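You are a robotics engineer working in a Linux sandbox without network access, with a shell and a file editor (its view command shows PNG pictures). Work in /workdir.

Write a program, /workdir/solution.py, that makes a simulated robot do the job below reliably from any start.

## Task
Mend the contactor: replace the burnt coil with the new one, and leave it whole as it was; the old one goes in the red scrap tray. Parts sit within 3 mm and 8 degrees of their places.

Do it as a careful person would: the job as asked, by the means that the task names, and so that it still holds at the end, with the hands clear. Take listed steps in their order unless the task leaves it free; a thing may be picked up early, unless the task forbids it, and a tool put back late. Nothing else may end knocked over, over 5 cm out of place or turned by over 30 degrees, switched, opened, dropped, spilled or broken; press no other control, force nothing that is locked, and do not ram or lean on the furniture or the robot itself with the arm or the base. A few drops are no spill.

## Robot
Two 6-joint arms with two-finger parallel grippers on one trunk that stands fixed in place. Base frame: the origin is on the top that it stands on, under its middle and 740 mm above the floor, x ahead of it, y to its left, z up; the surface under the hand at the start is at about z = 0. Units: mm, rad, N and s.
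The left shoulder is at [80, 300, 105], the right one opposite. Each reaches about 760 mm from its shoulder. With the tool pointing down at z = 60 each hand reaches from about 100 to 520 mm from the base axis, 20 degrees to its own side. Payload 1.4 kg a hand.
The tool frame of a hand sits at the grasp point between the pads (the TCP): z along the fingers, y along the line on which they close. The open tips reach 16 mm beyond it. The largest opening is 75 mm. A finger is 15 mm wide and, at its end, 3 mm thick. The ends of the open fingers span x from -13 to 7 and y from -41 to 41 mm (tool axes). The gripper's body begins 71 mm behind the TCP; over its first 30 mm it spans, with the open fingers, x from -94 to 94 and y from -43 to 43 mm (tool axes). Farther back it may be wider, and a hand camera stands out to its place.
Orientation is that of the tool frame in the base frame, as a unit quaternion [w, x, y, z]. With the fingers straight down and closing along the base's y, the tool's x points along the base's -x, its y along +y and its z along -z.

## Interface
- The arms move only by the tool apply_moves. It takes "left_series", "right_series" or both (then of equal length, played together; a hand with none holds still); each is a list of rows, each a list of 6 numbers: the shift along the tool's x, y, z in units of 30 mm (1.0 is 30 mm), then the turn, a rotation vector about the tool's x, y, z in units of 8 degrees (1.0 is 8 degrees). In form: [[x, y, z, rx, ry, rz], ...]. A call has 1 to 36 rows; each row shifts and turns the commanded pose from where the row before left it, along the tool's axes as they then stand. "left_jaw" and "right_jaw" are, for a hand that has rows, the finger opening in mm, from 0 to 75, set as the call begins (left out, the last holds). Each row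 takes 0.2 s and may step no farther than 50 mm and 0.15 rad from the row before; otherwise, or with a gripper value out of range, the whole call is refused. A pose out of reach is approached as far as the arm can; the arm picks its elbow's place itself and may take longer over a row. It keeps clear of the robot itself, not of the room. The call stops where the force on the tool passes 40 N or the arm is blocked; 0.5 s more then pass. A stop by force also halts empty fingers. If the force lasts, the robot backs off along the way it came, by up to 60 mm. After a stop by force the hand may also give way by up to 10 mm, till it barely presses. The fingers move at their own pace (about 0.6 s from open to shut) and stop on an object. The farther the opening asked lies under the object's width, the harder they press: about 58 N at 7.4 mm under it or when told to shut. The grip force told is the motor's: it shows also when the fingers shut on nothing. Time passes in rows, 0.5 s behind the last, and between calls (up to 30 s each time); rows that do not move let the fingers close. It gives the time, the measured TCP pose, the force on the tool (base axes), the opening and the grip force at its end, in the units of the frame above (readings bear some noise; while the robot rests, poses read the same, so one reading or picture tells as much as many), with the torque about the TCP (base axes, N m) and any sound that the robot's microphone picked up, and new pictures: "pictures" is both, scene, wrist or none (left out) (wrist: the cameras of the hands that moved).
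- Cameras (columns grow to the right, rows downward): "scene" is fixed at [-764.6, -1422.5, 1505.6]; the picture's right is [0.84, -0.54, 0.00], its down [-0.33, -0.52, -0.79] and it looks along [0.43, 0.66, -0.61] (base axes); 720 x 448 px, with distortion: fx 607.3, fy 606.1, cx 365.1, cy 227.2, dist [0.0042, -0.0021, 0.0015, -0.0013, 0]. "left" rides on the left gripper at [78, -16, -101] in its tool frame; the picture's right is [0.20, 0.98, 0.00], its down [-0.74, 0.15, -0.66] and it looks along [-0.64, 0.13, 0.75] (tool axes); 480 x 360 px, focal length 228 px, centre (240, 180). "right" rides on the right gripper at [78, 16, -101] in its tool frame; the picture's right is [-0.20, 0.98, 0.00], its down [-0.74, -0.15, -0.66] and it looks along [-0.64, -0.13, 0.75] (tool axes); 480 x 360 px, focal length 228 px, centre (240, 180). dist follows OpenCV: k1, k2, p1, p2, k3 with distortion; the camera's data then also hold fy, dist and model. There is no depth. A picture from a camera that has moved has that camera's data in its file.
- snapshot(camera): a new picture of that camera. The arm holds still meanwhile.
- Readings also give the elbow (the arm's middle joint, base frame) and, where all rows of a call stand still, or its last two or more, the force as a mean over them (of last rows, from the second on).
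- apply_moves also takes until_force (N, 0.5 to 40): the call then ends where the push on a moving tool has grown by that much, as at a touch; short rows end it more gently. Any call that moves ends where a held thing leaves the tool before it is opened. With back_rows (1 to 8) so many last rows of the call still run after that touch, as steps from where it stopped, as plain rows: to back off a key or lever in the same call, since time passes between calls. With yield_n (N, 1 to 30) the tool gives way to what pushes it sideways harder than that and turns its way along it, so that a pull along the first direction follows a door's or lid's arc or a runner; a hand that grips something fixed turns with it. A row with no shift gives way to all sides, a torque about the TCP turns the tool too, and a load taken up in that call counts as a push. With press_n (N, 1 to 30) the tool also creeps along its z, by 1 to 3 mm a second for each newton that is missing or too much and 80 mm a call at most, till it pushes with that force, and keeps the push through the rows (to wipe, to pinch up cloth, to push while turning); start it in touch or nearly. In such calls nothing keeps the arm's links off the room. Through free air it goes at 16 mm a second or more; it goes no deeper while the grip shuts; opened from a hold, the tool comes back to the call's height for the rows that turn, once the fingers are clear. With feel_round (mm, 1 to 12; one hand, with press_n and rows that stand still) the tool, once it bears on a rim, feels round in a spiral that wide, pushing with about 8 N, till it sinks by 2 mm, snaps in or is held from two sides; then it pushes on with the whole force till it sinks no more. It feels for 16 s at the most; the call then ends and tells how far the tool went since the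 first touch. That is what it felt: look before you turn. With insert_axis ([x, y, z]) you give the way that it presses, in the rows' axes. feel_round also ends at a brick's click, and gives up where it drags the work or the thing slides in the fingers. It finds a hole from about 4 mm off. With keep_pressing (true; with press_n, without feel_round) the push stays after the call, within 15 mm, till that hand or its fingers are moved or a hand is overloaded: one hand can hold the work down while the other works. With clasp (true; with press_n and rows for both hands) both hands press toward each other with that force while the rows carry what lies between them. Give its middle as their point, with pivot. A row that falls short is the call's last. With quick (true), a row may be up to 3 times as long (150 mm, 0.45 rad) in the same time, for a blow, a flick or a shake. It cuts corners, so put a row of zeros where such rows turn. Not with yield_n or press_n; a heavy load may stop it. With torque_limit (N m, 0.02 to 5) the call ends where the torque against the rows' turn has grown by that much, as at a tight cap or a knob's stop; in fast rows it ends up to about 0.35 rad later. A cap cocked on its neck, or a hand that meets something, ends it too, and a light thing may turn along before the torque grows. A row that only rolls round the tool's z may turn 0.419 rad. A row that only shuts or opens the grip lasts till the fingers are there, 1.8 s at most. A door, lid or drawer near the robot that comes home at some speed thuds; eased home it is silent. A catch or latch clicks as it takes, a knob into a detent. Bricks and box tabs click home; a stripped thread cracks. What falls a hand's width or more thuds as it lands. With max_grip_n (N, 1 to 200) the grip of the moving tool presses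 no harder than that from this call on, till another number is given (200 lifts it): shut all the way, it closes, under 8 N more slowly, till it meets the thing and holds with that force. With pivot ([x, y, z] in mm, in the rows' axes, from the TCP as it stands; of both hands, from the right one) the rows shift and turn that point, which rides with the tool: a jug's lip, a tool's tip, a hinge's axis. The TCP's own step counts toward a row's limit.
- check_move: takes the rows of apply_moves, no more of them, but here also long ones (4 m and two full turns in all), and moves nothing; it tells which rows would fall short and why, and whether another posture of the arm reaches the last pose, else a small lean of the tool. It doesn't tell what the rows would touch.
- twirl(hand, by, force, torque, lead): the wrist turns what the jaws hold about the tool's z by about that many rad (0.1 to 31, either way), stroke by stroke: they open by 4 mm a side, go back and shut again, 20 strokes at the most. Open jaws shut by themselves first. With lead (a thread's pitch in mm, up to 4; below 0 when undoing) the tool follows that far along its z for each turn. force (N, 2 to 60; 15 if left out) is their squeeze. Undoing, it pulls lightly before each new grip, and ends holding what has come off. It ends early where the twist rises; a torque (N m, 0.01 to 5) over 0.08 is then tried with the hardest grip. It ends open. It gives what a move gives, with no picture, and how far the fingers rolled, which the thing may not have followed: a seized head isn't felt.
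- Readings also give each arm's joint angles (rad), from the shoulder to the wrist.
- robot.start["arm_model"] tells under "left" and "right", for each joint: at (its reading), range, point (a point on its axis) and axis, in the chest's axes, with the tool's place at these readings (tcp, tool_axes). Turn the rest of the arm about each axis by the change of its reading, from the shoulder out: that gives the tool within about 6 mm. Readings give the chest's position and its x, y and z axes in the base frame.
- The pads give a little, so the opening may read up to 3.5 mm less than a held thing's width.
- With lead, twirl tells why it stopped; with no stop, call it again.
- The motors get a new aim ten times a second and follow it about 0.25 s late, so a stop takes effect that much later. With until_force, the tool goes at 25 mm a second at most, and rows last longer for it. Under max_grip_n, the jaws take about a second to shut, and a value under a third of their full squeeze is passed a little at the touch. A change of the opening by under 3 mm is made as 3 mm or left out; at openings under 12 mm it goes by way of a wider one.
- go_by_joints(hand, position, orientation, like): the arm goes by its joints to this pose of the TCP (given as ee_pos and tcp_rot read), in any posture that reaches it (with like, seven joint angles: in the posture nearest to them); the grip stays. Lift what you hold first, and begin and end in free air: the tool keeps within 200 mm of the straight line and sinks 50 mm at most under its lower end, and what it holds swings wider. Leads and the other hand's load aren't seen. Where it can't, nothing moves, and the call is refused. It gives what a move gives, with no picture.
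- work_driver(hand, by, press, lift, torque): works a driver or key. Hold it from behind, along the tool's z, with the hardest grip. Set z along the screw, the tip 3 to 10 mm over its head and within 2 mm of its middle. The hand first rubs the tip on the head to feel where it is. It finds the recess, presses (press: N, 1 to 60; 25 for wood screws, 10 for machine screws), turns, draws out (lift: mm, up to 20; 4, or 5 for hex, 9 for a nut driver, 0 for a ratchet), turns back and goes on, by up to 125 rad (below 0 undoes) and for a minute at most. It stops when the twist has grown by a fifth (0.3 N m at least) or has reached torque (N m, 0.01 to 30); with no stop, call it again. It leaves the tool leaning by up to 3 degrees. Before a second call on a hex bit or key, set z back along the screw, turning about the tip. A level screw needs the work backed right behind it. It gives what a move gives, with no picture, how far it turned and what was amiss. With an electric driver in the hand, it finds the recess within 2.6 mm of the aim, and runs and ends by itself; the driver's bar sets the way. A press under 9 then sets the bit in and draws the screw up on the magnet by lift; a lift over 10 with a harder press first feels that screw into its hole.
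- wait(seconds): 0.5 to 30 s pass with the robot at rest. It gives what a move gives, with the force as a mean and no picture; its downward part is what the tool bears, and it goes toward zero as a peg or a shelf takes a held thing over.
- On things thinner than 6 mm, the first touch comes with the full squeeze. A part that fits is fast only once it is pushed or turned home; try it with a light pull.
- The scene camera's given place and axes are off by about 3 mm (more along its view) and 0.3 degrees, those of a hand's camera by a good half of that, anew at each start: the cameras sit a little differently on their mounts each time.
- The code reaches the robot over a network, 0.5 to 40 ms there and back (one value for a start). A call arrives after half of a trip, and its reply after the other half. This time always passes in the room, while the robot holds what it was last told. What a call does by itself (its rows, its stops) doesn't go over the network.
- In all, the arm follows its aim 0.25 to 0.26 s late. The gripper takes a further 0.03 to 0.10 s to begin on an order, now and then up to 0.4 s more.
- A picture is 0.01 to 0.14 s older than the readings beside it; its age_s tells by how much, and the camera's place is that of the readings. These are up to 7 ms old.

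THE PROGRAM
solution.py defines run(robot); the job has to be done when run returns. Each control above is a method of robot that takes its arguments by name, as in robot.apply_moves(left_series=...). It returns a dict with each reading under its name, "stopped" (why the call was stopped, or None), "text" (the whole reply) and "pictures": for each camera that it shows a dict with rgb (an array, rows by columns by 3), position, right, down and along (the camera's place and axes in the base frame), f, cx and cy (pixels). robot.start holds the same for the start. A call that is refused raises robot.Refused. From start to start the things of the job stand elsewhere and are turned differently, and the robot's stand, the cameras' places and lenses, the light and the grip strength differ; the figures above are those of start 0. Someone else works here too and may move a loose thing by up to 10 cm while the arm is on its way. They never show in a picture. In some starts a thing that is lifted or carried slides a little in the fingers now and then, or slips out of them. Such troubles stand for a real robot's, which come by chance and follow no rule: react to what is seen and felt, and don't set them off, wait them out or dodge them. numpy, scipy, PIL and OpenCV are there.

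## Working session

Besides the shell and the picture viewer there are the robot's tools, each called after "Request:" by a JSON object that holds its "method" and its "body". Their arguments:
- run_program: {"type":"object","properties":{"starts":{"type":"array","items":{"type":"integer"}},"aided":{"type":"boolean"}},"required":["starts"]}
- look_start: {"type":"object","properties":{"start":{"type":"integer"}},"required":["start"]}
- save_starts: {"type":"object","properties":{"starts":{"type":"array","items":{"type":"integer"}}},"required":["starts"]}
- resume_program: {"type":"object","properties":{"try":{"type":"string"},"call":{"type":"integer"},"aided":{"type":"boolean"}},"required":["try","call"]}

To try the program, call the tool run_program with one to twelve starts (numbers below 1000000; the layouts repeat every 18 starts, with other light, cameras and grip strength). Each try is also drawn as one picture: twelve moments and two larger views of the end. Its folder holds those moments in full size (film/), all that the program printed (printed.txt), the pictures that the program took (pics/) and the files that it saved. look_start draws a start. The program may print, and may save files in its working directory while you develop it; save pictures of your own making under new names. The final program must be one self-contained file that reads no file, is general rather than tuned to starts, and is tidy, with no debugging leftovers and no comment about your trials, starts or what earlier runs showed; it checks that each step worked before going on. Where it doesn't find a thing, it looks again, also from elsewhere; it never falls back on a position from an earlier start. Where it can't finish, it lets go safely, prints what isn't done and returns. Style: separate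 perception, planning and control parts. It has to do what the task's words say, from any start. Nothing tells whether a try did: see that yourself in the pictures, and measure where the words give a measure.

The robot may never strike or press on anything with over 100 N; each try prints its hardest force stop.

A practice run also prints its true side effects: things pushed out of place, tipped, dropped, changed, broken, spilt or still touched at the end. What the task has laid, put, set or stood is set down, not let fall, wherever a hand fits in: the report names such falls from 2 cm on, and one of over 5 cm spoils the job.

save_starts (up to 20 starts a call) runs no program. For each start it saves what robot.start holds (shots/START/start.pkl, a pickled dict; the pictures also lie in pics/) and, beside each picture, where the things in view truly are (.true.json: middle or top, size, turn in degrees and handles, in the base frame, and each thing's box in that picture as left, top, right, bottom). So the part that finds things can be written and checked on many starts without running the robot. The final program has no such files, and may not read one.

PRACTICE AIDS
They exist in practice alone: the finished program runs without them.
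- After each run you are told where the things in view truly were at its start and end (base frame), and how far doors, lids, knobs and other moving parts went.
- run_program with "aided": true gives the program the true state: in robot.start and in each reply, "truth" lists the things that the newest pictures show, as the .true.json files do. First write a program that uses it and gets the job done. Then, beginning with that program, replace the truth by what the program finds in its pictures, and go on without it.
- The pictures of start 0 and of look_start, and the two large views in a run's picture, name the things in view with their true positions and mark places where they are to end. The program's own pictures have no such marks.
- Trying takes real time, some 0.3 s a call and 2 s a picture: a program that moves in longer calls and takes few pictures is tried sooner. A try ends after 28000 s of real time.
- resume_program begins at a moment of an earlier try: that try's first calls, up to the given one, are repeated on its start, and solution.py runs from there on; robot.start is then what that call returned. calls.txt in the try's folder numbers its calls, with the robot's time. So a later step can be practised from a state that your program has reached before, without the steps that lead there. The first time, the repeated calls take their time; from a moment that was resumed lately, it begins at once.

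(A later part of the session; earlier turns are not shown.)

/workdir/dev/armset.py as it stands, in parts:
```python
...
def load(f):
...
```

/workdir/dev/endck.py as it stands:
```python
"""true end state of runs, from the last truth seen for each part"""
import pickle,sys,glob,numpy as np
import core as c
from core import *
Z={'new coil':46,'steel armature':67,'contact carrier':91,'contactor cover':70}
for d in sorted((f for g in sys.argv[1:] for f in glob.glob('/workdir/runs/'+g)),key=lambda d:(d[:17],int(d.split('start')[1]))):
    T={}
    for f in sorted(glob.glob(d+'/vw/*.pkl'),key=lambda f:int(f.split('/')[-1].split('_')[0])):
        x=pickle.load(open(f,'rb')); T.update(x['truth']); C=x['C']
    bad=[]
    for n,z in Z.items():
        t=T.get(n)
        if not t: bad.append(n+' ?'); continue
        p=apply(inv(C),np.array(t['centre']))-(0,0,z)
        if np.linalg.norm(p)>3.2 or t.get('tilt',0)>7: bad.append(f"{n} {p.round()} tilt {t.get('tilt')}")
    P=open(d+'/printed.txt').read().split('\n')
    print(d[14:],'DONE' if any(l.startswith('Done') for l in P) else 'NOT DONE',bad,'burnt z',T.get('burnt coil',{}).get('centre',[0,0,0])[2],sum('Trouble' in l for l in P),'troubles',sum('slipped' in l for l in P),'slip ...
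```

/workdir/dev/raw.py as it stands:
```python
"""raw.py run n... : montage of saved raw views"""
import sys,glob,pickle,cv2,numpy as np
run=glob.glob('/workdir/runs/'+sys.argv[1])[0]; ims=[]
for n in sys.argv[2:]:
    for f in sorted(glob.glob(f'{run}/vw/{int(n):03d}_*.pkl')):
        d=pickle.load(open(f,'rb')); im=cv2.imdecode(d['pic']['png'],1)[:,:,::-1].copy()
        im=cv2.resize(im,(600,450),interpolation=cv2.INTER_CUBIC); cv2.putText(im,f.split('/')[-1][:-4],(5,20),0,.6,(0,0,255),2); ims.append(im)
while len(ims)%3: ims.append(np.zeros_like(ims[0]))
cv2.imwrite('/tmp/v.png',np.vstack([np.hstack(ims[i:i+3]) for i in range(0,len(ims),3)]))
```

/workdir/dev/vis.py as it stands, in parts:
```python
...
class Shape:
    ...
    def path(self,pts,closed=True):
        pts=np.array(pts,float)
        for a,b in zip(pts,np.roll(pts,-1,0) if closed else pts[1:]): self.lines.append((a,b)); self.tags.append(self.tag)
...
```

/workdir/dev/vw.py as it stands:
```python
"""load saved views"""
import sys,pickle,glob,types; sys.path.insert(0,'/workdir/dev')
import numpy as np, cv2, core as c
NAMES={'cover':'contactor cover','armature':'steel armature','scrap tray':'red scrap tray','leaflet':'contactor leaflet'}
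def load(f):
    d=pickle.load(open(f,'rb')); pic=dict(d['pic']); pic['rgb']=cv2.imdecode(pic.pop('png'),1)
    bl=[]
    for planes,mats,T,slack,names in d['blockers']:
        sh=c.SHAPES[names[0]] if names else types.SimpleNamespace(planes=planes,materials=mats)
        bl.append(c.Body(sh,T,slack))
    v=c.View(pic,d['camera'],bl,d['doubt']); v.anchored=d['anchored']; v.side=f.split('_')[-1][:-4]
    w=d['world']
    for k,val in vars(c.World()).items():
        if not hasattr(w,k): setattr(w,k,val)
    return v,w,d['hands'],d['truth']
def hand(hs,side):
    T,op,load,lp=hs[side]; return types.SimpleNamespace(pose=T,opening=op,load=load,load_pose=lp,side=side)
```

Request:
{"method": "run_program", "body": {"starts": [128,132,133,134,138,139,140,141,142,143,144,145], "aided": true}}

```text
start 128: the program ran to its end; ended at 491 s after 264 calls; force stops 0; side effects: none; picture: runs/035_start128/film.png
truly, at the start (base frame, mm): new coil middle [165.0, 163.0, 15.0], turned 65.0 degrees; contact carrier middle [350.0, 100.0, 91.0], turned -90.0 degrees; contactor cover middle [350.0, 100.0, 70.0], turned -90.0 degrees; red scrap tray top [370.0, -170.0, 3.0], turned -90.0 degrees; red scrap tray middle [370.0, -170.0, 20.0], turned -90.0 degrees; contactor leaflet middle [580.0, 220.0, 133.0], turned -96.0 degrees; parts box middle [670.0, -370.0, 25.0], turned -96.0 degrees
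truly, at the end (base frame, mm): contact carrier middle [350.0, 99.0, 91.0], turned -90.0 degrees; contactor cover middle [350.0, 100.0, 70.0], turned -90.0 degrees; burnt coil middle [366.0, -170.0, 18.0], turned -2.0 degrees; red scrap tray top [367.0, -169.0, 3.0], turned -90.0 degrees; red scrap tray middle [367.0, -169.0, 20.0], turned -90.0 degrees; contactor leaflet middle [580.0, 220.0, 133.0], turned -96.0 degrees
Done: the contactor is whole with its new coil, the burnt one is in the scrap tray.
calls 264 time 491 cpu 125

start 132: the program ran to its end; ended at 510 s after 275 calls; force stops 0; side effects: none; picture: runs/035_start132/film.png
truly, at the start (base frame, mm): new coil middle [230.0, 217.0, 15.0], turned -135.0 degrees; contactor cover middle [300.0, 50.0, 70.0], turned -90.0 degrees; red scrap tray top [320.0, -220.0, 3.0], turned -90.0 degrees; red scrap tray middle [320.0, -220.0, 20.0], turned -90.0 degrees; parts box middle [620.0, -420.0, 25.0], turned -96.0 degrees; contactor leaflet middle [543.0, 8.0, 133.0], turned -84.0 degrees
truly, at the end (base frame, mm): contact carrier middle [300.0, 50.0, 91.0], turned -90.0 degrees; contactor cover middle [300.0, 50.0, 70.0], turned -90.0 degrees; burnt coil middle [319.0, -222.0, 18.0], turned 3.0 degrees; red scrap tray top [320.0, -220.0, 3.0], turned -90.0 degrees; red scrap tray middle [320.0, -220.0, 20.0], turned -90.0 degrees; parts box middle [620.0, -420.0, 25.0], turned -96.0 degrees
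Trouble: the cover does not show where it should.
Done: the contactor is whole with its new coil, the burnt one is in the scrap tray.
calls 275 time 510 cpu 132

start 133: the program ran to its end; ended at 832 s after 414 calls; force stops 0; side effects: none; picture: runs/035_start133/film.png
truly, at the start (base frame, mm): new coil middle [20.0, 88.0, 15.0], turned -23.0 degrees; contactor cover middle [200.0, -50.0, 70.0], turned -90.0 degrees; red scrap tray top [220.0, -320.0, 3.0], turned -90.0 degrees; red scrap tray middle [220.0, -320.0, 20.0], turned -90.0 degrees; contactor leaflet middle [461.0, -98.0, 133.0], turned -93.0 degrees; parts box middle [520.0, -520.0, 25.0], turned -96.0 degrees; spray bottle middle [730.0, 50.0, 255.0], turned 90.0 degrees; duct cover middle [820.0, 300.0, 123.0], turned 90.0 degrees
truly, at the end (base frame, mm): new coil middle [201.0, -50.0, 46.0], turned -90.0 degrees; steel armature middle [201.0, -50.0, 67.0], turned -90.0 degrees; contact carrier middle [200.0, -51.0, 91.0], turned -90.0 degrees; contactor cover middle [200.0, -50.0, 70.0], turned -90.0 degrees; burnt coil middle [219.0, -322.0, 18.0], turned 180.0 degrees; red scrap tray top [220.0, -320.0, 3.0], turned -90.0 degrees; red scrap tray middle [220.0, -320.0, 20.0], turned -90.0 degrees; parts box middle [520.0, -520.0, 25.0], turned -96.0 degrees; contactor leaflet middle [461.0, -98.0, 133.0], turned -93.0 degrees
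Trouble: the cover slipped out of the fingers.
Trouble: the cover slipped out of the fingers.
Trouble: the new coil slipped out of the fingers.
Done: the contactor is whole with its new coil, the burnt one is in the scrap tray.
calls 414 time 832 cpu 240

start 134: the program ran to its end; ended at 450 s after 256 calls; force stops 0; side effects: none; picture: runs/035_start134/film.png
truly, at the start (base frame, mm): new coil middle [114.0, -54.0, 15.0], turned 103.0 degrees; contactor cover middle [247.0, -106.0, 70.0], turned -45.0 degrees; red scrap tray top [453.0, -283.0, 3.0], turned -45.0 degrees; red scrap tray middle [453.0, -283.0, 20.0], turned -45.0 degrees; spray bottle middle [552.0, 339.0, 255.0], turned 135.0 degrees; duct cover middle [438.0, 580.0, 123.0], turned 135.0 degrees; contactor leaflet middle [467.0, 36.0, 133.0], turned -43.0 degrees; spray bottle trigger middle [577.0, 313.0, 345.0], turned to -0.0 degrees (shut 0.0, open 20.0); parts box middle [806.0, -212.0, 25.0], turned -51.0 degrees
truly, at the end (base frame, mm): new coil middle [248.0, -106.0, 46.0], turned 134.0 degrees; contactor cover middle [247.0, -106.0, 70.0], turned -45.0 degrees; burnt coil middle [453.0, -285.0, 18.0], turned -135.0 degrees; red scrap tray top [453.0, -283.0, 3.0], turned -45.0 degrees; red scrap tray middle [453.0, -283.0, 20.0], turned -45.0 degrees; spray bottle middle [552.0, 339.0, 255.0], turned 135.0 degrees; sponge middle [191.0, 757.0, 136.0]; spray bottle trigger middle [577.0, 313.0, 345.0], turned to -0.0 degrees (shut 0.0, open 20.0)
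truly, parts that move: spray bottle trigger turns from 0 (shut) to 20 (open) degrees: -0 at the start, -0 to -0 on the way, -0 at the end
Done: the contactor is whole with its new coil, the burnt one is in the scrap tray.
calls 256 time 450 cpu 117

start 138: the program ran to its end; ended at 641 s after 327 calls; force stops 0; side effects: none; picture: runs/035_start138/film.png
truly, at the start (base frame, mm): new coil middle [173.0, 59.0, 15.0], turned 49.0 degrees; contact carrier middle [200.0, -100.0, 91.0], turned -90.0 degrees; contactor cover middle [200.0, -100.0, 70.0], turned -90.0 degrees; red scrap tray top [220.0, -370.0, 3.0], turned -90.0 degrees; red scrap tray middle [220.0, -370.0, 20.0], turned -90.0 degrees; contactor leaflet middle [419.0, -66.0, 133.0], turned -98.0 degrees; parts box middle [520.0, -570.0, 25.0], turned -96.0 degrees
truly, at the end (base frame, mm): new coil middle [201.0, -100.0, 46.0], turned 90.0 degrees; steel armature middle [201.0, -100.0, 67.0], turned -90.0 degrees; contact carrier middle [200.0, -100.0, 91.0], turned -90.0 degrees; contactor cover middle [200.0, -100.0, 70.0], turned -90.0 degrees; burnt coil middle [217.0, -372.0, 18.0], turned -180.0 degrees; red scrap tray top [220.0, -370.0, 3.0], turned -90.0 degrees; red scrap tray middle [220.0, -370.0, 20.0], turned -90.0 degrees; parts box middle [520.0, -570.0, 25.0], turned -96.0 degrees; contactor leaflet middle [419.0, -66.0, 133.0], turned -98.0 degrees
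Trouble: the new coil slipped out of the fingers.
Done: the contactor is whole with its new coil, the burnt one is in the scrap tray.
calls 327 time 641 cpu 182

start 139: the program ran to its end; ended at 486 s after 273 calls; force stops 0; side effects: none; picture: runs/035_start139/film.png
truly, at the start (base frame, mm): new coil middle [333.0, 207.0, 15.0], turned -149.0 degrees; contact carrier middle [300.0, 50.0, 91.0], turned -90.0 degrees; contactor cover middle [300.0, 50.0, 70.0], turned -90.0 degrees; red scrap tray middle [320.0, -220.0, 20.0], turned -90.0 degrees; contactor leaflet middle [540.0, 126.0, 133.0], turned -100.0 degrees; parts box middle [620.0, -420.0, 25.0], turned -96.0 degrees
truly, at the end (base frame, mm): contact carrier middle [300.0, 50.0, 91.0], turned -90.0 degrees; contactor cover middle [300.0, 50.0, 70.0], turned -90.0 degrees; burnt coil middle [319.0, -219.0, 18.0], turned -1.0 degrees; red scrap tray top [320.0, -220.0, 3.0], turned -90.0 degrees; red scrap tray middle [320.0, -220.0, 20.0], turned -90.0 degrees; contactor leaflet middle [540.0, 126.0, 133.0], turned -100.0 degrees
Done: the contactor is whole with its new coil, the burnt one is in the scrap tray.
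calls 273 time 486 cpu 114

start 140: the program ran to its end; ended at 573 s after 314 calls; force stops 0; side effects: none; picture: runs/035_start140/film.png
truly, at the start (base frame, mm): new coil middle [55.0, -72.0, 15.0], turned 133.0 degrees; contact carrier middle [283.0, -71.0, 91.0], turned -45.0 degrees; contactor cover middle [283.0, -71.0, 70.0], turned -45.0 degrees; red scrap tray top [488.0, -247.0, 3.0], turned -45.0 degrees; red scrap tray middle [488.0, -247.0, 20.0], turned -45.0 degrees; contactor leaflet middle [468.0, 84.0, 133.0], turned -44.0 degrees; duct cover middle [474.0, 615.0, 123.0], turned 135.0 degrees
truly, at the end (base frame, mm): 
Trouble: the burnt coil slipped out of the fingers.
Done: the contactor is whole with its new coil, the burnt one is in the scrap tray.
calls 314 time 573 cpu 161

start 141: the program ran to its end; ended at 511 s after 282 calls; force stops 0; side effects: none; picture: runs/035_start141/film.png
truly, at the start (base frame, mm): new coil middle [134.0, -40.0, 15.0], turned 139.0 degrees; contactor cover middle [200.0, -200.0, 70.0], turned -90.0 degrees; red scrap tray top [220.0, -470.0, 3.0], turned -90.0 degrees; contactor leaflet middle [432.0, -140.0, 133.0], turned -94.0 degrees; red scrap tray middle [220.0, -470.0, 20.0], turned -90.0 degrees; sponge middle [770.0, 450.0, 136.0]; parts box middle [520.0, -670.0, 25.0], turned -96.0 degrees; duct cover middle [820.0, 150.0, 123.0], turned 90.0 degrees
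truly, at the end (base frame, mm): new coil middle [200.0, -200.0, 46.0], turned 90.0 degrees; contactor cover middle [200.0, -200.0, 70.0], turned -90.0 degrees; burnt coil middle [218.0, -470.0, 18.0], turned 179.0 degrees; red scrap tray top [220.0, -470.0, 3.0], turned -90.0 degrees; red scrap tray middle [220.0, -470.0, 20.0], turned -90.0 degrees; contactor leaflet middle [432.0, -140.0, 133.0], turned -94.0 degrees; parts box middle [520.0, -670.0, 25.0], turned -96.0 degrees
Trouble: the right arm cannot go where it should.
Trouble: the cover did not come to rest on the bench.
Trouble: the scrap tray has been moved.
Done: the contactor is whole with its new coil, the burnt one is in the scrap tray.
calls 282 time 511 cpu 127

start 142: the program ran to its end; ended at 508 s after 275 calls; force stops 0; side effects: none; picture: runs/035_start142/film.png
truly, at the start (base frame, mm): new coil middle [161.0, 55.0, 15.0], turned -120.0 degrees; contact carrier middle [200.0, -100.0, 91.0], turned -90.0 degrees; contactor cover middle [200.0, -100.0, 70.0], turned -90.0 degrees; red scrap tray top [220.0, -370.0, 3.0], turned -90.0 degrees; red scrap tray middle [220.0, -370.0, 20.0], turned -90.0 degrees; contactor leaflet middle [461.0, -54.0, 133.0], turned -93.0 degrees; parts box middle [520.0, -570.0, 25.0], turned -96.0 degrees; duct cover middle [820.0, 250.0, 123.0], turned 90.0 degrees
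truly, at the end (base frame, mm): new coil middle [200.0, -100.0, 46.0], turned 90.0 degrees; steel armature middle [201.0, -100.0, 67.0], turned -90.0 degrees; contact carrier middle [201.0, -100.0, 91.0], turned -90.0 degrees; contactor cover middle [200.0, -100.0, 70.0], turned -90.0 degrees; burnt coil middle [220.0, -371.0, 18.0], turned -180.0 degrees; red scrap tray top [220.0, -370.0, 3.0], turned -90.0 degrees; red scrap tray middle [220.0, -370.0, 20.0], turned -90.0 degrees; parts box middle [520.0, -570.0, 25.0], turned -96.0 degrees; contactor leaflet middle [461.0, -54.0, 133.0], turned -93.0 degrees
Done: the contactor is whole with its new coil, the burnt one is in the scrap tray.
calls 275 time 508 cpu 128

start 143: the program ran to its end; ended at 452 s after 252 calls; force stops 0; side effects: none; picture: runs/035_start143/film.png
truly, at the start (base frame, mm): new coil middle [109.0, 67.0, 15.0], turned 179.0 degrees; contact carrier middle [212.0, -71.0, 91.0], turned -45.0 degrees; contactor cover middle [212.0, -71.0, 70.0], turned -45.0 degrees; red scrap tray top [417.0, -247.0, 3.0], turned -45.0 degrees; red scrap tray middle [417.0, -247.0, 20.0], turned -45.0 degrees; spray bottle middle [516.0, 375.0, 255.0], turned 135.0 degrees; contactor leaflet middle [448.0, 49.0, 133.0], turned -46.0 degrees; duct cover middle [403.0, 615.0, 123.0], turned 135.0 degrees; parts box middle [771.0, -177.0, 25.0], turned -51.0 degrees
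truly, at the end (base frame, mm): new coil middle [212.0, -71.0, 46.0], turned 135.0 degrees; contact carrier middle [212.0, -70.0, 91.0], turned -45.0 degrees; contactor cover middle [212.0, -71.0, 70.0], turned -45.0 degrees; burnt coil middle [417.0, -251.0, 18.0], turned -135.0 degrees; red scrap tray top [417.0, -247.0, 3.0], turned -45.0 degrees; red scrap tray middle [417.0, -247.0, 20.0], turned -45.0 degrees; spray bottle middle [516.0, 375.0, 255.0], turned 135.0 degrees; spray bottle trigger middle [542.0, 349.0, 345.0], turned to -0.0 degrees (shut 0.0, open 20.0); contactor leaflet middle [448.0, 49.0, 133.0], turned -46.0 degrees
truly, parts that move: spray bottle trigger turns from 0 (shut) to 20 (open) degrees: -0 at the start, -0 to -0 on the way, -0 at the end
Done: the contactor is whole with its new coil, the burnt one is in the scrap tray.
calls 252 time 452 cpu 115

start 144: the program ran to its end; ended at 486 s after 267 calls; force stops 0; side effects: none; picture: runs/035_start144/film.png
truly, at the start (base frame, mm): new coil middle [80.0, 145.0, 15.0], turned 36.0 degrees; contactor cover middle [300.0, 50.0, 70.0], turned -90.0 degrees; red scrap tray top [320.0, -220.0, 3.0], turned -90.0 degrees; red scrap tray middle [320.0, -220.0, 20.0], turned -90.0 degrees; contactor leaflet middle [512.0, -45.0, 133.0], turned -89.0 degrees; parts box middle [620.0, -420.0, 25.0], turned -96.0 degrees
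truly, at the end (base frame, mm): contact carrier middle [301.0, 50.0, 91.0], turned -90.0 degrees; contactor cover middle [300.0, 50.0, 70.0], turned -90.0 degrees; burnt coil middle [319.0, -220.0, 18.0], turned 0.0 degrees; red scrap tray top [320.0, -220.0, 3.0], turned -90.0 degrees; red scrap tray middle [320.0, -220.0, 20.0], turned -90.0 degrees
Done: the contactor is whole with its new coil, the burnt one is in the scrap tray.
calls 267 time 486 cpu 122

start 145: the program ran to its end; ended at 489 s after 268 calls; force stops 0; side effects: none; picture: runs/035_start145/film.png
truly, at the start (base frame, mm): new coil middle [299.0, 238.0, 15.0], turned -8.0 degrees; contactor cover middle [300.0, 50.0, 70.0], turned -90.0 degrees; red scrap tray top [320.0, -220.0, 3.0], turned -90.0 degrees; red scrap tray middle [320.0, -220.0, 20.0], turned -90.0 degrees; contactor leaflet middle [544.0, 97.0, 133.0], turned -91.0 degrees; parts box middle [620.0, -420.0, 25.0], turned -96.0 degrees
truly, at the end (base frame, mm): contact carrier middle [299.0, 50.0, 91.0], turned -90.0 degrees; contactor cover middle [300.0, 50.0, 70.0], turned -90.0 degrees; burnt coil middle [322.0, -220.0, 18.0], turned -2.0 degrees; red scrap tray top [320.0, -220.0, 3.0], turned -90.0 degrees; red scrap tray middle [320.0, -220.0, 20.0], turned -90.0 degrees; parts box middle [620.0, -420.0, 25.0], turned -96.0 degrees
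Done: the contactor is whole with its new coil, the burnt one is in the scrap tray.
calls 268 time 489 cpu 117
```

```bash
cd /workdir/dev; cat ../solution.py | head -3; export OMP_NUM_THREADS=1 OPENBLAS_NUM_THREADS=1; python endck.py '035_*'; n=$(grep -n TROUBLE ../runs/035_start141/log.txt | head -1 | cut -d: -f1); sed -n "$((n-22)),$((n+62))p" ../runs/035_start141/log.txt | cut -c1-220
```

```text
import sys; sys.path.insert(0,'/workdir/dev')
from shim import run
035_start128 DONE [] burnt z 18.0 0 troubles 0 slips
035_start132 DONE [] burnt z 18.0 1 troubles 0 slips
035_start133 DONE [] burnt z 18.0 3 troubles 3 slips
035_start134 DONE [] burnt z 18.0 0 troubles 0 slips
035_start138 DONE [] burnt z 18.0 1 troubles 1 slips
035_start139 DONE [] burnt z 18.0 0 troubles 0 slips
035_start140 DONE ['new coil [-162.  161.  -31.] tilt 0', 'steel armature [ -41. -132.  -55.] tilt 0', 'contact carrier [ 20. 147. -71.] tilt 0', 'contactor cover [-164. -212.  -26.] tilt 0'] burnt z 81.0 1 troubles 1 slips
035_start141 DONE [] burnt z 18.0 3 troubles 0 slips
035_start142 DONE [] burnt z 18.0 0 troubles 0 slips
035_start143 DONE [] burnt z 18.0 0 troubles 0 slips
035_start144 DONE [] burnt z 18.0 0 troubles 0 slips
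035_start145 DONE [] burnt z 18.0 0 troubles 0 slips
[ 22 t  53.5]        move right 4r d=[-0.43  0.9  -4.  ]  -> [ 200.  -202.8   81.6] F[ -1.6  -2.1 -15.6] w57.7 g56.2   
[ 23 t  54.8]        move right 4r d=[ 0.18 -1.08 -4.07]  -> [ 199.4 -203.8   95.4] F[ 0.1  1.  -3.3] w57.7 g56.0 HEARD pop  
[ 23 t  54.8]      > rise 98.52 25
[ 23 t  54.8]        > go 3 8
[ 24 t  56.5]          move right 6r d=[ -3.35   1.09 -19.36]  -> [ 198.2 -203.9  113.3] F[ 0.5  0.4 -3.6] w57.7 g56.4   
[ 24 t  56.5]          > nudge
[ 25 t  57.9]            move right 4r d=[-1.78  1.66  0.93]  -> [ 199.5 -202.3  115.1] F[-0.3 -0.2 -2.9] w57.7 g56.2   
[ 25 t  57.9]        > go 3 8
[ 26 t  59.6]          move right 6r d=[ -1.9   -0.95 -21.13]  -> [ 199.2 -203.5  136. ] F[-1.7 -1.1 -4.1] w57.7 g56.3   
[ 26 t  59.6]        > go 3 8
[ 27 t  61.4]          move right 6r d=[ -3.41   0.01 -21.34]  -> [ 200.8 -203.4  157.2] F[-0.4  0.  -3.8] w57.7 g55.8   
[ 27 t  61.4]        > go 3 8
[ 28 t  63.1]          move right 6r d=[ -2.28   1.12 -21.31]  -> [ 199.8 -202.   179.5] F[-0.7 -1.6 -3.1] w57.7 g56.4   
[ 29 t  63.1]      snapshot right
[ 29 t  63.1]      view right anchored=True q=0.87 n=71 innov [-0.05  0.02  0.55] [-0.25  0.44  1.42] True mah 2/208 q0=0.88 C=[ 204.02 -200.34    0.  ] yaw 0.5 tilt 0.0
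[ 29 t  63.1]      held cover True q 0.61 n 528 change [-0.33 -0.06 -0.07] [-0.27 -0.41 -0.16] rel [ -1.42  -0.06 123.04] [-0.49 -0.04 -0.02] ERR [ 0.6  0.3 -1.9] yaw -0.0
[ 29 t  63.1]      > rise 1.7430129831976444
[ 29 t  63.1]        > go 6 14
[ 29 t  63.1]    > put_down bench right
[ 29 t  63.1]      > carry right
[ 29 t  63.1]        > travel right
[ 30 t  67.5]          move right 31r d=[ -29.91 -370.57  101.19]  -> [ 235.9 -274.1  195.9] F[-1.1  0.2 -4.7] w57.7 g56.4   REACH
[ 30 t  67.5]          TROUBLE Trouble('the right arm cannot go where it should')
[ 30 t  67.5]  > recover
[ 30 t  67.5]    > back_off left
[ 31 t  68.9]      move left 4r d=[ 0.74 -0.96 -0.44]  -> [206.2 401.1 176.9] F[ 0.5 -0.9 -0.4] w74.9 g0.1   
[ 31 t  68.9]      > rise -19.64715065682384
[ 31 t  68.9]    > back_off right
[ 32 t  70.2]      move right 4r d=[-1.55  0.33 -0.9 ]  -> [ 236.5 -274.7  196.7] F[-0.3  0.4 -2.3] w57.7 g55.9   
[ 32 t  70.2]      > rise -94.46938358699705 25
[ 32 t  70.2]  > unload right
[ 33 t  70.2]    snapshot right
[ 33 t  70.2]    view right anchored=True q=0.85 n=68 innov [-0.18  0.43  0.04] [-1.33 -2.63 -2.01] True mah 4/197 q0=0.86 C=[ 201.29 -200.45    0.  ] yaw 0.0 tilt 0.0
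[ 33 t  70.2]    held cover True q 0.58 n 527 change [-0.08 -0.08  0.01] [-0.53  0.35  0.1 ] rel [ 35.8  -72.   141.72] [ -0.13   0.17 -13.34] ERR [-0.1  1.1 -1.2] yaw -0.3
[ 33 t  70.2]    unloadings [] 2 plans 3.2s
[ 33 t  70.2]      plan cost 6.8 right w58 grip-tilt 10 bench target [ 231.29 -380.45    0.02] yaw -60.0 tilt 0.0
[ 33 t  70.2]      plan cost 8.0 right w58 grip-tilt 10 bench target [ 381.29 -440.45    0.02] yaw -30.0 tilt 0.0
[ 33 t  70.2]    > feasible right
[ 33 t  70.2]      > park
[ 33 t  70.2]        > travel left
[ 34 t  70.2]    > put_down bench right
[ 34 t  70.2]      > carry right
[ 34 t  70.2]        > travel right
[ 35 t  79.5]          move right 14r d=[-34.07 -90.45 121.77]  -> [ 235.7 -377.3   95.2] F[1.1 1.9 9.6] w57.7 g56.4   
[ 36 t  79.5]      snapshot right
[ 36 t  79.5]      view right anchored=False q=0.00 n=0 innov [0. 0. 0.] [0. 0. 0.] None C=[ 201.29 -200.45    0.  ] yaw 0.0 tilt 0.0
[ 36 t  79.5]      held cover True q 0.54 n 527 change [-0.18 -0.13 -0.01] [-0.03  0.01  0.08] rel [  38.61 -175.32   40.29] [  1.42  -1.77 -59.4 ] ERR [-1.   2.4 -0.7] yaw -0.4
[ 36 t  79.5]      > check_spot cover
[ 36 t  79.5]        bare True 0/504 of 5040
[ 36 t  79.5]      > go 4
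[ 37 t  81.9]        move right 5r d=[-1.41 -4.56  3.29]  -> [ 235.  -378.3   95.3] F[-0.5  3.  14. ] w57.7 g56.0   
[ 38 t  83.4]        move right 5r d=[-0.45 -1.07 -0.01]  -> [ 235.  -378.8   95.5] F[ 0.4  2.3 12.4] w57.7 g55.6   
[ 39 t  85.0]        move right 5r d=[ 0.63  1.21 -0.18]  -> [ 235.3 -378.6   95.4] F[-1.9  1.3 11.4] w57.7 g55.9   
[ 40 t  86.5]        move right 5r d=[-0.59 -2.01  0.76]  -> [ 235.4 -378.8   95.3] F[-1.6  2.1 12. ] w57.7 g55.9   
[ 40 t  86.5]      > set_down
[ 40 t  86.5]        > feel_down
[ 41 t  88.6]          move right 8r d=[-0.4   3.2   4.94]  -> [ 235.3 -379.2   95.2] F[ 0.8  3.2 16.8] w57.7 g55.9   
[ 42 t  90.0]          move right 4r d=[0.75 0.08 4.94]  -> [ 235.  -378.8   94.2] F[-0.7  2.2 21.1] w57.7 g56.1   
[ 42 t  90.0]      TROUBLE Trouble('the cover did not come to rest on the bench')
[ 42 t  90.0]  > recover
[ 42 t  90.0]    > back_off left
[ 43 t  91.3]      move left 4r d=[-0.37 -0.69  0.14]  -> [206.4 400.9 176.9] F[ 0.   0.1 -0.5] w74.9 g0.1   
[ 43 t  91.3]      > rise -19.61981297844676
[ 43 t  91.3]    > back_off right
[ 44 t  93.3]      move right 7r d=[ -3.5    4.86 -21.89]  -> [ 235.6 -378.5   95.6] F[-1.8  1.8  4.3] w57.7 g56.0   
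[ 44 t  93.3]      > rise -8.513759660260277 25
[ 44 t  93.3]  > unload right
[ 45 t  93.3]    snapshot right
[ 45 t  93.3]    view right anchored=False q=0.00 n=0 innov [0. 0. 0.] [0. 0. 0.] None C=[ 201.29 -200.45    0.  ] yaw 0.0 tilt 0.0
[ 45 t  93.3]    held cover True q 0.53 n 527 change [-0.07  0.02 -0.04] [-0.03 -0.01  0.03] rel [  38.69 -176.24   40.67] [  1.82  -2.21 -59.34] ERR [-0.4  3.4 -1.3] yaw -0.4
[ 45 t  93.3]    unloadings [] 2 plans 0.0s
[ 45 t  93.3]      plan cost 8.0 right w58 grip-tilt 9 bench target [ 381.29 -440.45    0.02] yaw -30.0 tilt 0.0
[ 45 t  93.3]      plan cost 8.6 right w58 grip-tilt 9 bench target [231.29  69.55   0.02] yaw 60.0 tilt 0.0
[ 45 t  93.3]    > feasible right
[ 45 t  93.3]      > park
[ 45 t  93.3]        > travel left
[ 46 t  93.3]    > put_down bench right
[ 46 t  93.3]      > carry right
[ 46 t  93.3]        > travel right
[ 47 t 101.8]          move right 18r d=[-140.89   58.46   42.79]  -> [ 378.2 -441.4   75.1] F[ 0.1  0.  -1.8] w57.7 g56.0   
[ 48 t 101.8]      snapshot right
[ 48 t 101.8]      view right anchored=False q=0.00 n=0 innov [0. 0. 0.] [0. 0. 0.] None C=[ 201.29 -200.45    0.  ] yaw 0.0 tilt 0.0
[ 48 t 101.8]      held cover True q 0.52 n 526 change [0.06 0.02 0.01] [ 0.08 -0.01 -0.15] rel [ 177.86 -238.62   21.75] [  0.4    1.05 -29.91] ERR [0.6 3.9 0.8] yaw 0.1
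[ 48 t 101.8]      > check_spot cover
[ 48 t 101.8]        bare True 0/504 of 5040
```

View /workdir/runs/035_start140/film.png

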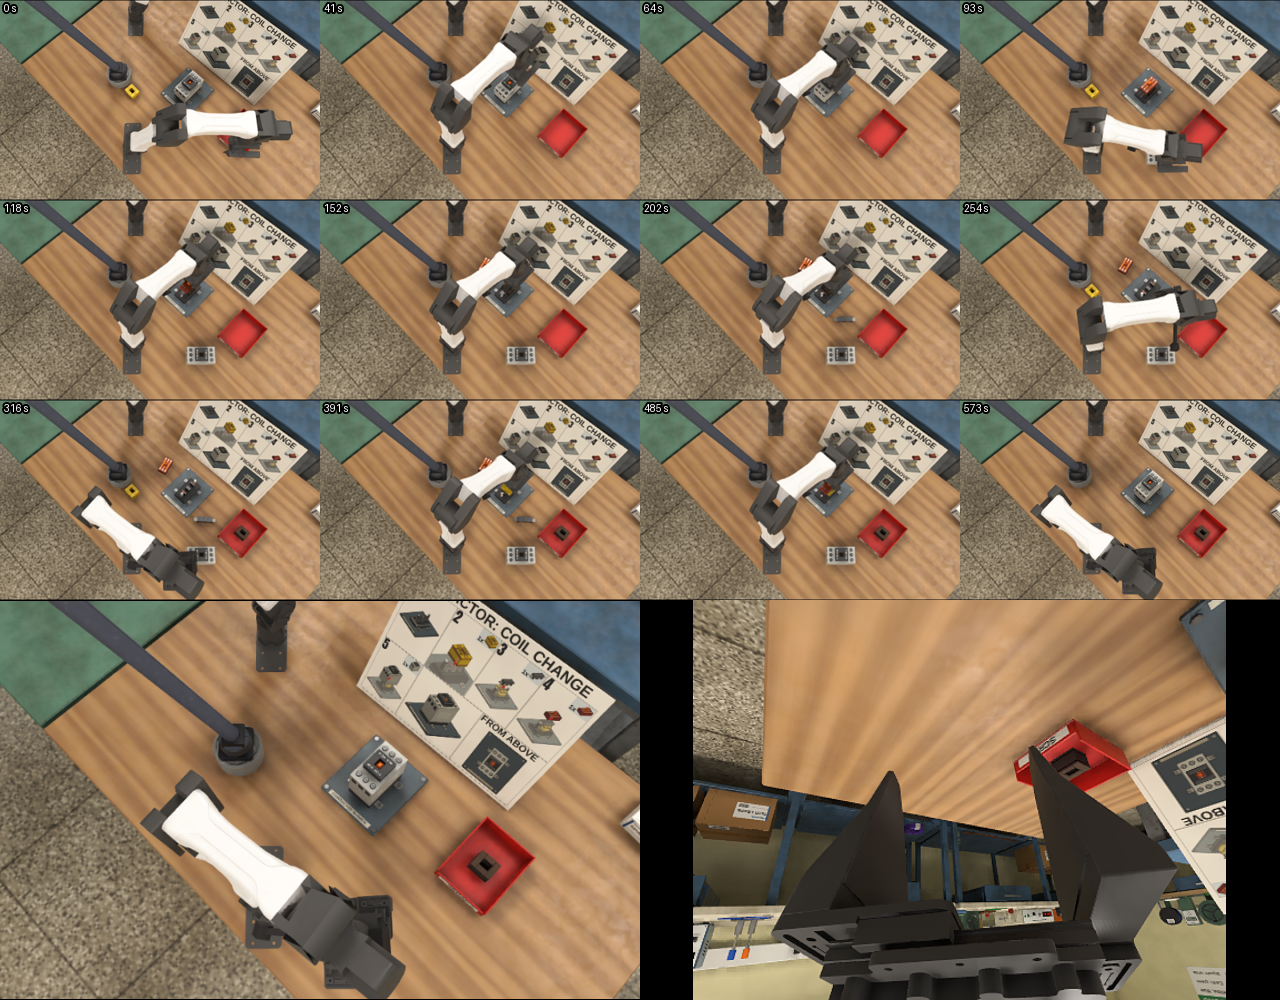

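```bash
cd /workdir/dev; export OMP_NUM_THREADS=1 OPENBLAS_NUM_THREADS=1; grep "scrap tray" ../runs/035_start141/log.txt | grep locate | cut -c1-200; sed -n 1,48p ../runs/035_start141/log.txt | grep -v "> \|snapshot" | cut -c1-200; echo; grep -n "ERR" ../runs/035_start140/log.txt | tail -3 | cut -c1-200;  n=$(grep -n TROUBLE ../runs/035_start140/log.txt | head -1 | cut -d: -f1); sed -n "$((n-12)),$((n+45))p" ../runs/035_start140/log.txt | grep -v "> " | cut -c1-200; ls ../runs/035_start141/ov | head -20; cat trayck.py
```

```text
[  5 t   9.7]    locate scrap tray standing r419 merit 4.1 score 1.40 q 0.72 n 53 [ 239.15 -525.89   -5.15] yaw 88.6 tilt 0.3 up [0. 0. 1.] ERR [  8.4 -54.5  -5.1] yaw -2.5 2.0s
[125 t 239.6]          locate scrap tray standing r25 merit 6.7 score 2.17 q 0.89 n 169 [ 219.01 -471.2    -0.93] yaw 0.2 tilt 0.5 up [-0.   -0.01  1.  ] ERR [-2.  -0.3 -0.9] yaw 0.2 1.1s
[125 t 239.6]          locate scrap tray standing r159 merit 6.7 score 2.16 q 0.89 n 170 [ 219.02 -471.19   -0.94] yaw 0.2 tilt 0.5 up [-0.   -0.01  1.  ] ERR [-2.  -0.3 -0.9] yaw 0.2 1.4s
[132 t 258.0]          locate scrap tray standing r25 merit 5.5 score 1.61 q 0.72 n 294 [ 218.86 -469.41   -2.36] yaw -0.0 tilt 1.2 up [-0.01  0.02  1.  ] ERR [-2.   0.9 -2.4] yaw -0.1 1.4s
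[132 t 258.0]          locate scrap tray standing r159 merit 5.6 score 1.77 q 0.71 n 299 [ 217.54 -468.91   -0.36] yaw 0.5 tilt 1.3 up [0.01 0.02 1.  ] ERR [-3.8  1.5 -0.4] yaw 0.4 1.6s
[  0 t   0.0]    locate leaflet standing r329 merit 6.3 score 1.88 q 0.80 n 385 [ 421.76 -139.06   -3.14] yaw -2.6 tilt 1.9 up [-0.03 -0.01  1.  ] ERR [-6.5  2.2 -2.7] yaw 1.4 2.8s
[  5 t   9.7]    locate contactor standing r379 merit 6.1 score 3.83 q 0.64 n 400 [ 195.72 -207.48   -0.04] yaw 2.0 tilt 1.4 up [-0.02 -0.02  1.  ]  4.9s
[  5 t   9.7]    view scene anchored=False q=0.18 n=109 innov [0. 0. 0.] [0. 0. 0.] None C=[ 195.72 -207.48    0.  ] yaw 2.0 tilt 0.0
[  5 t   9.7]    view right anchored=True q=0.64 n=403 innov [-0.96  1.05  0.01] [ 1.    0.84 -0.01] True mah 1/97 q0=0.64 C=[ 202.42 -201.93    0.  ] yaw 2.5 tilt 0.0
[  5 t   9.7]    view left anchored=True q=0.64 n=211 innov [ 1.09  1.85 -0.52] [ 4.41  3.64 -6.66] True mah 2/96 q0=0.66 C=[ 204.65 -202.09    0.  ] yaw 1.1 tilt 0.0
[  5 t   9.7]    locate leaflet standing r329 merit 6.4 score 2.45 q 0.71 n 412 [ 432.35 -131.83   -0.74] yaw -1.9 tilt 0.5 up [-0.01  0.    1.  ] ERR [-2.6  5.7 -0.2] yaw 1.0 2.8s
[  5 t   9.7]    locate scrap tray standing r419 merit 4.1 score 1.40 q 0.72 n 53 [ 239.15 -525.89   -5.15] yaw 88.6 tilt 0.3 up [0. 0. 1.] ERR [  8.4 -54.5  -5.1] yaw -2.5 2.0s
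[  5 t   9.7]    locate new coil standing r419 merit 5.4 score 2.43 q 0.63 n 114 [138.31 -43.59   0.47] yaw -130.4 tilt 0.2 up [ 0. -0.  1.] ERR [ 2.8 -0.3  0.5] yaw -0.5 2.3s
[  5 t   9.7]          transfers ['cover', 'bench'] 4 plans 0.1s
[  5 t   9.7]            plan cost 12.6 right w58 grip-tilt 10 bench target [  84.65 -502.09    0.  ] yaw -60.0 tilt 0.0
[  5 t   9.7]            plan cost 12.6 right w58 grip-tilt 10 bench target [ 234.65 -382.09    0.  ] yaw -60.0 tilt 0.0
[  9 t  32.6]          view right anchored=True q=0.81 n=488 innov [ 0.37  0.68 -0.07] [-3.76  2.64  1.77] True mah 8/189 q0=0.82 C=[ 204.53 -199.99    0.  ] yaw 0.5 tilt 0.0
[  9 t  32.6]          sits cover True q 0.80 n 340 rel [ 0.17  0.   -0.06] [-0.   -0.08 -0.07] ERR [ 0.1  0.  -0. ] yaw -0.1
[ 17 t  45.1]      view right anchored=True q=0.71 n=737 innov [ 0.17 -0.19 -0.35] [-0.12  0.24 -0.27] True mah 3/146 q0=0.71 C=[ 203.78 -200.39    0.  ] yaw 0.4 tilt 0.0

369:[136 t 282.4]      held burnt coil True q 0.45 n 159 change [0.07 0.21 0.06] [ 0.28 -0.27 -0.42] rel [  24.26 -270.67   93.72] [-179.69   -0.13    0.68] ERR [-0.6 -4.  -2.3] yaw 0.1
374:[137 t 282.4]          locate scrap tray standing r25 merit 5.8 score 1.63 q 0.77 n 275 [ 487.23 -252.7    -4.78] yaw 44.7 tilt 0.7 up [-0.01 -0.01  1.  ] ERR [-2.5 -4.2 -4.8] yaw -0.3 1.4s
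375:[137 t 282.4]          locate scrap tray standing r159 merit 6.0 score 1.63 q 0.81 n 275 [ 487.19 -252.96   -4.58] yaw 44.5 tilt 1.3 up [-0.02 -0.01  1.  ] ERR [-2.5 -4.3 -4.6] yaw -0.5 1.3s
[105 t 199.6]      snapshot right
[105 t 199.6]      view right anchored=True q=0.72 n=521 innov [ 0.27 -0.18  0.05] [-0.55  0.34 -1.19] True mah 4/142 q0=0.73 C=[281.22 -72.78   0.  ] yaw 44.8 tilt 0.0
[108 t 206.1]          TROUBLE Trouble('the burnt coil slipped out of the fingers')
[115 t 222.2]      snapshot left
[115 t 222.2]      view left anchored=True q=0.79 n=406 innov [-0.79  0.45  0.42] [-6.69 -5.74  7.49] True mah 7/168 q0=0.79 C=[280.63 -72.34   0.  ] yaw 44.9 tilt 0.0
[119 t 233.4]      snapshot right
[119 t 233.4]      view right anchored=True q=0.72 n=435 innov [-0.82  0.65  0.17] [-3.42 -0.74 -4.83] True mah 4/138 q0=0.73 C=[280.83 -72.07   0.  ] yaw 44.9 tilt 0.0
[120 t 233.4]      snapshot scene
[120 t 233.4]      view scene anchored=True q=0.77 n=159 innov [0.19 0.05 0.2 ] [-0.04 -0.49  1.2 ] True mah 0/143 q0=0.77 C=[280.73 -71.97   0.  ] yaw 44.9 tilt 0.0
[120 t 233.4]    locate new coil standing r40 merit 5.1 score 2.80 q 0.57 n 93 [ 53.25 -73.8    1.35] yaw 42.8 tilt 0.1 up [-0.  0.  1.] ERR [-0.4 -1.1  1.4] yaw -0.2 1.2s
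[120 t 233.4]    locate new coil standing r129 merit 5.1 score 2.84 q 0.57 n 92 [ 53.24 -73.84   1.34] yaw 42.9 tilt 0.1 up [-0.  0.  1.] ERR [-0.4 -1.2  1.4] yaw -0.1 1.2s
[120 t 233.4]    locate contact carrier standing r40 merit 5.4 score 2.66 q 0.66 n 80 [191.05  45.     0.07] yaw 60.6 tilt 0.0 up [ 0. -0.  1.] ERR [-0.6 -0.9 -0.7] yaw -0.3 0.9s
[120 t 233.4]    locate contact carrier standing r129 merit 5.4 score 2.66 q 0.66 n 80 [191.06  45.     0.09] yaw 60.7 tilt 0.0 up [ 0. -0.  1.] ERR [-0.6 -0.9 -0.7] yaw -0.3 1.0s
[120 t 233.4]    locate armature standing r40 merit 4.0 score 1.27 q 0.69 n 59 [ 344.16 -197.43    0.35] yaw -4.5 tilt 0.1 up [ 0. -0.  1.] ERR [-2.7 -2.1 -0.5] yaw -0.4 0.6s
[120 t 233.4]    locate armature standing r129 merit 4.0 score 1.27 q 0.68 n 60 [ 344.07 -197.21    0.42] yaw 175.4 tilt 0.1 up [-0.  0.  1.] ERR [-2.6 -1.8 -0.5] yaw -0.6 0.8s
[120 t 233.4]    locate burnt coil fallen r232 merit 6.1 score 3.90 q 0.69 n 191 [ 388.57 -155.63   29.9 ] yaw 149.9 tilt 0.0 up [ 0. -0. -1.] ERR [-1.9 -3.2 -0.2] yaw -0.0 8.1s
[120 t 233.4]          transfers ['burnt coil', 'scrap tray'] 4 plans 3.3s
[120 t 233.4]            plan cost 11.6 right w38 grip-tilt 168 scrap tray target [ 488.89 -244.8    21.86] yaw 45.2 tilt 0.3
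[120 t 233.4]            plan cost 14.6 right w38 grip-tilt 150 scrap tray target [ 488.89 -244.8    21.86] yaw 45.2 tilt 0.3
000_loc_leaflet_329.jpg
005_loc_contactor_379.jpg
005_loc_leaflet_329.jpg
005_loc_new_coil_419.jpg
005_loc_scrap_tray_419.jpg
005_view_left.jpg
005_view_right.jpg
005_view_scene.jpg
009_seated_cover.jpg
009_view_right.jpg
017_view_right.jpg
029_held_cover.jpg
029_view_right.jpg
033_held_cover.jpg
033_view_right.jpg
036_held_cover.jpg
036_view_right.jpg
045_held_cover.jpg
045_view_right.jpg
048_held_cover.jpg
import sys,glob,re,pickle,numpy as np,core as c,copy
from core import *
import vw
np.set_printoptions(precision=0,suppress=True,linewidth=200)
for d in sorted(glob.glob('/workdir/runs/'+sys.argv[1])):
    log=open(d+'/log.txt').read()
    for m in re.finditer(r'\[ *(\d+) t[^\n]*> check_tray (\w+)',log):
        n=int(m[1]); f=f'{d}/vw/{n:03d}_{m[2]}.pkl'
        v,w,hs,truth=vw.load(f); C=pickle.load(open(f,'rb'))['C']
        s=vw.load(d+'/vw/005_scene.pkl')[0]
        if 'red scrap tray' not in truth: continue
        t=truth['red scrap tray']; out=''
        for views in ([v],[s,v]):
            ww=pickle.loads(pickle.dumps(w)); e=Eyes(None,ww,{})
            ok=e.find_standing('scrap tray',views,ww.loose['scrap tray'][:3,3],25,160,least=3)
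            T=inv(ww.calibration.contactor)@ww.loose['scrap tray']
            out+=f" | {ok} {apply(T,SHAPES['scrap tray'].centre)-apply(inv(C),np.array(t['centre']))} yaw {(np.degrees(heading(T)+heading(C))-t['yaw'])%180-90:.0f}"
        print(d[-11:],n,out,flush=True)
```

```bash
cd /workdir/dev; export OMP_NUM_THREADS=1 OPENBLAS_NUM_THREADS=1; sed -n 375,420p ../runs/035_start140/log.txt | grep -v "> " | cut -c1-190; cat > t.py <<'E'
import glob,pickle,os,sys
sys.path.insert(0,'.'); import core
for r in sorted(glob.glob('/workdir/runs/02[3-8]_*')+glob.glob('/workdir/runs/03[235]_*')):
    fs=sorted(glob.glob(r+'/vw/*.pkl'),key=lambda f:int(os.path.basename(f).split('_')[0]))
    last=None; empty=0
    for f in fs:
        try: t=pickle.load(open(f,'rb'))['truth']
        except Exception as e: break
        last=t.get('burnt coil',last); empty=0 if t else empty+1
    if last and (last.get('tilt',0)>10 or empty): print(r[-12:],last['centre'],last.get('tilt'),empty)
E
python t.py; python raw.py 035_start141 3 4 5; ls ../runs/035_start141/vw | head -5
```

```text
[137 t 282.4]          locate scrap tray standing r159 merit 6.0 score 1.63 q 0.81 n 275 [ 487.19 -252.96   -4.58] yaw 44.5 tilt 1.3 up [-0.02 -0.01  1.  ] ERR [-2.5 -4.3 -4.6] yaw -0.5 1.3s
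[148 t 305.7]        snapshot right
[148 t 305.7]        view right anchored=False q=0.00 n=0 innov [0. 0. 0.] [0. 0. 0.] None C=[281.   -71.71   0.  ] yaw 45.0 tilt 0.0
[148 t 305.7]        locate burnt coil fallen r33 merit 4.7 score 1.68 q 0.60 n 152 [ 486.71 -250.64   31.72] yaw 45.5 tilt 1.1 up [ 0.01  0.02 -1.  ]  2.8s
[148 t 305.7]          transfers ['new coil', 'contactor'] 7 plans 0.1s
[148 t 305.7]            plan cost 6.8 right w46 grip-tilt 20 contactor target [281.   -71.71  31.  ] yaw 45.0 tilt 0.0
[148 t 305.7]            plan cost 7.1 right w46 grip-tilt 15 contactor target [281.   -71.71  31.  ] yaw 45.0 tilt 0.0
[149 t 305.7]            check right hand would fall short: row 10 (row 10: the arm would meet the robot's body; short by 19.0 mm and 0.0 rad; another posture of the arm reaches the last pos
[149 t 305.7]          NOT feasible
[150 t 313.6]          transfers ['new coil', 'contactor'] 7 plans 0.1s
[150 t 313.6]            plan cost 6.8 right w46 grip-tilt 20 contactor target [281.   -71.71  31.  ] yaw 45.0 tilt 0.0
[150 t 313.6]            plan cost 7.1 right w46 grip-tilt 15 contactor target [281.   -71.71  31.  ] yaw 45.0 tilt 0.0
[151 t 313.6]            check right hand would fall short: row 10 (row 10: the arm would meet the robot's body; short by 20.0 mm and 0.0 rad; another posture of the arm reaches the last pos
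[151 t 313.6]          NOT feasible
s/023_start4 [133.0, -226.0, 15.0] 180 3
/026_start27 [320.0, -220.0, 18.0] 0 23
/027_start69 [263.0, -507.0, 22.0] 90 0
/028_start80 [501.0, -326.0, 81.0] 180 42
/028_start83 [222.0, -475.0, 22.0] 90 0
/032_start92 [377.0, -155.0, 101.0] 66 0
/032_start97 [244.0, -322.0, 26.0] 90 0
035_start140 [489.0, -242.0, 81.0] 179 43
000_left.pkl
000_right.pkl
000_scene.pkl
005_left.pkl
005_right.pkl
```

View /tmp/v.png

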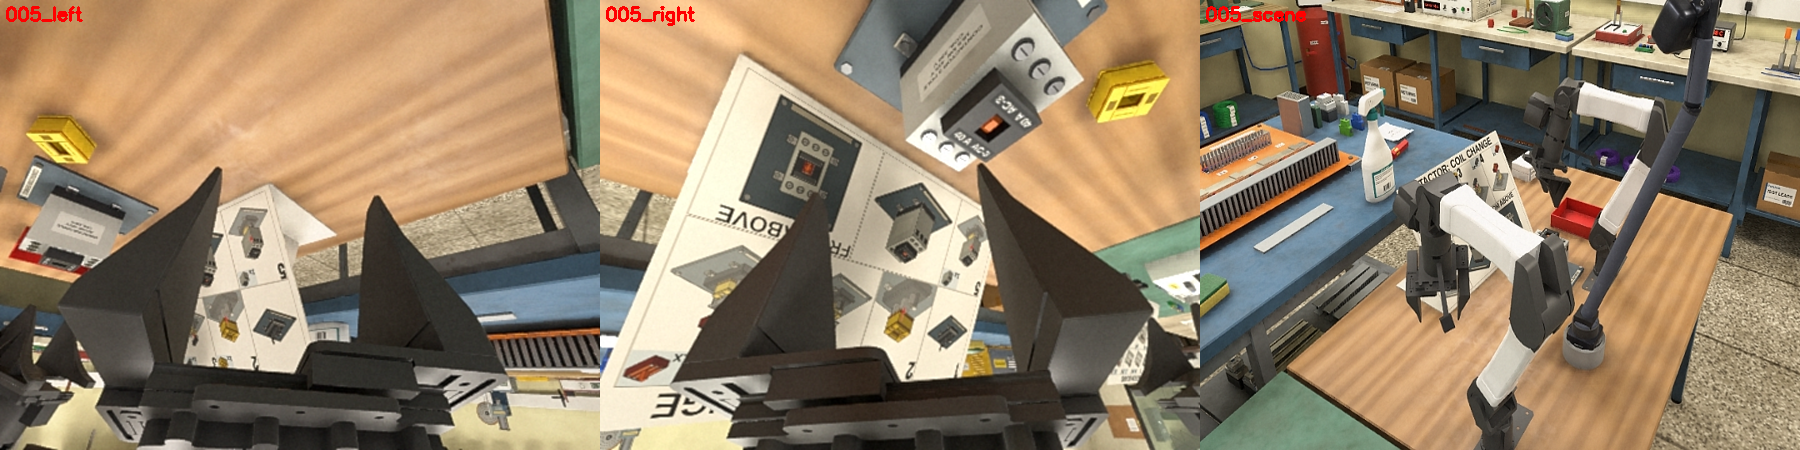

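```bash
cd /workdir/runs; grep -m1 "locate scrap tray" 02[5-8]*/log.txt 03[235]*/log.txt | sed 's/\/log.txt.*merit/ /; s/\[[^]]*\] yaw/yaw/; s/tilt.*ERR/ERR/' | tr -d '[]' | awk '{e=sqrt($12*$12+$13*$13); printf "%s m%s s%s q%s n %s yaw %s err %.0f\n",$1,$2,$4,$6,$8,$10,e}' | sort -k6 -n | head -48 | column -c 200; echo; grep -m1 "locate scrap tray" 02[5-8]*/log.txt 03[235]*/log.txt | sed 's/\/log.txt.*merit/ /; s/\[[^]]*\] yaw/yaw/; s/tilt.*ERR/ERR/' | tr -d '[]' | awk '{e=sqrt($12*$12+$13*$13); if (e>12) printf "%s m%s s%s q%s n %s yaw %s err %.0f\n",$1,$2,$4,$6,$8,$10,e}'| column -c 200; grep -c REACH 02[5-8]*/log.txt 03[235]*/log.txt | grep -v ":0"
```

```text
025_start0/log.txt:1
035_start141/log.txt:1bash: column: command not found
bash: column: command not found
```

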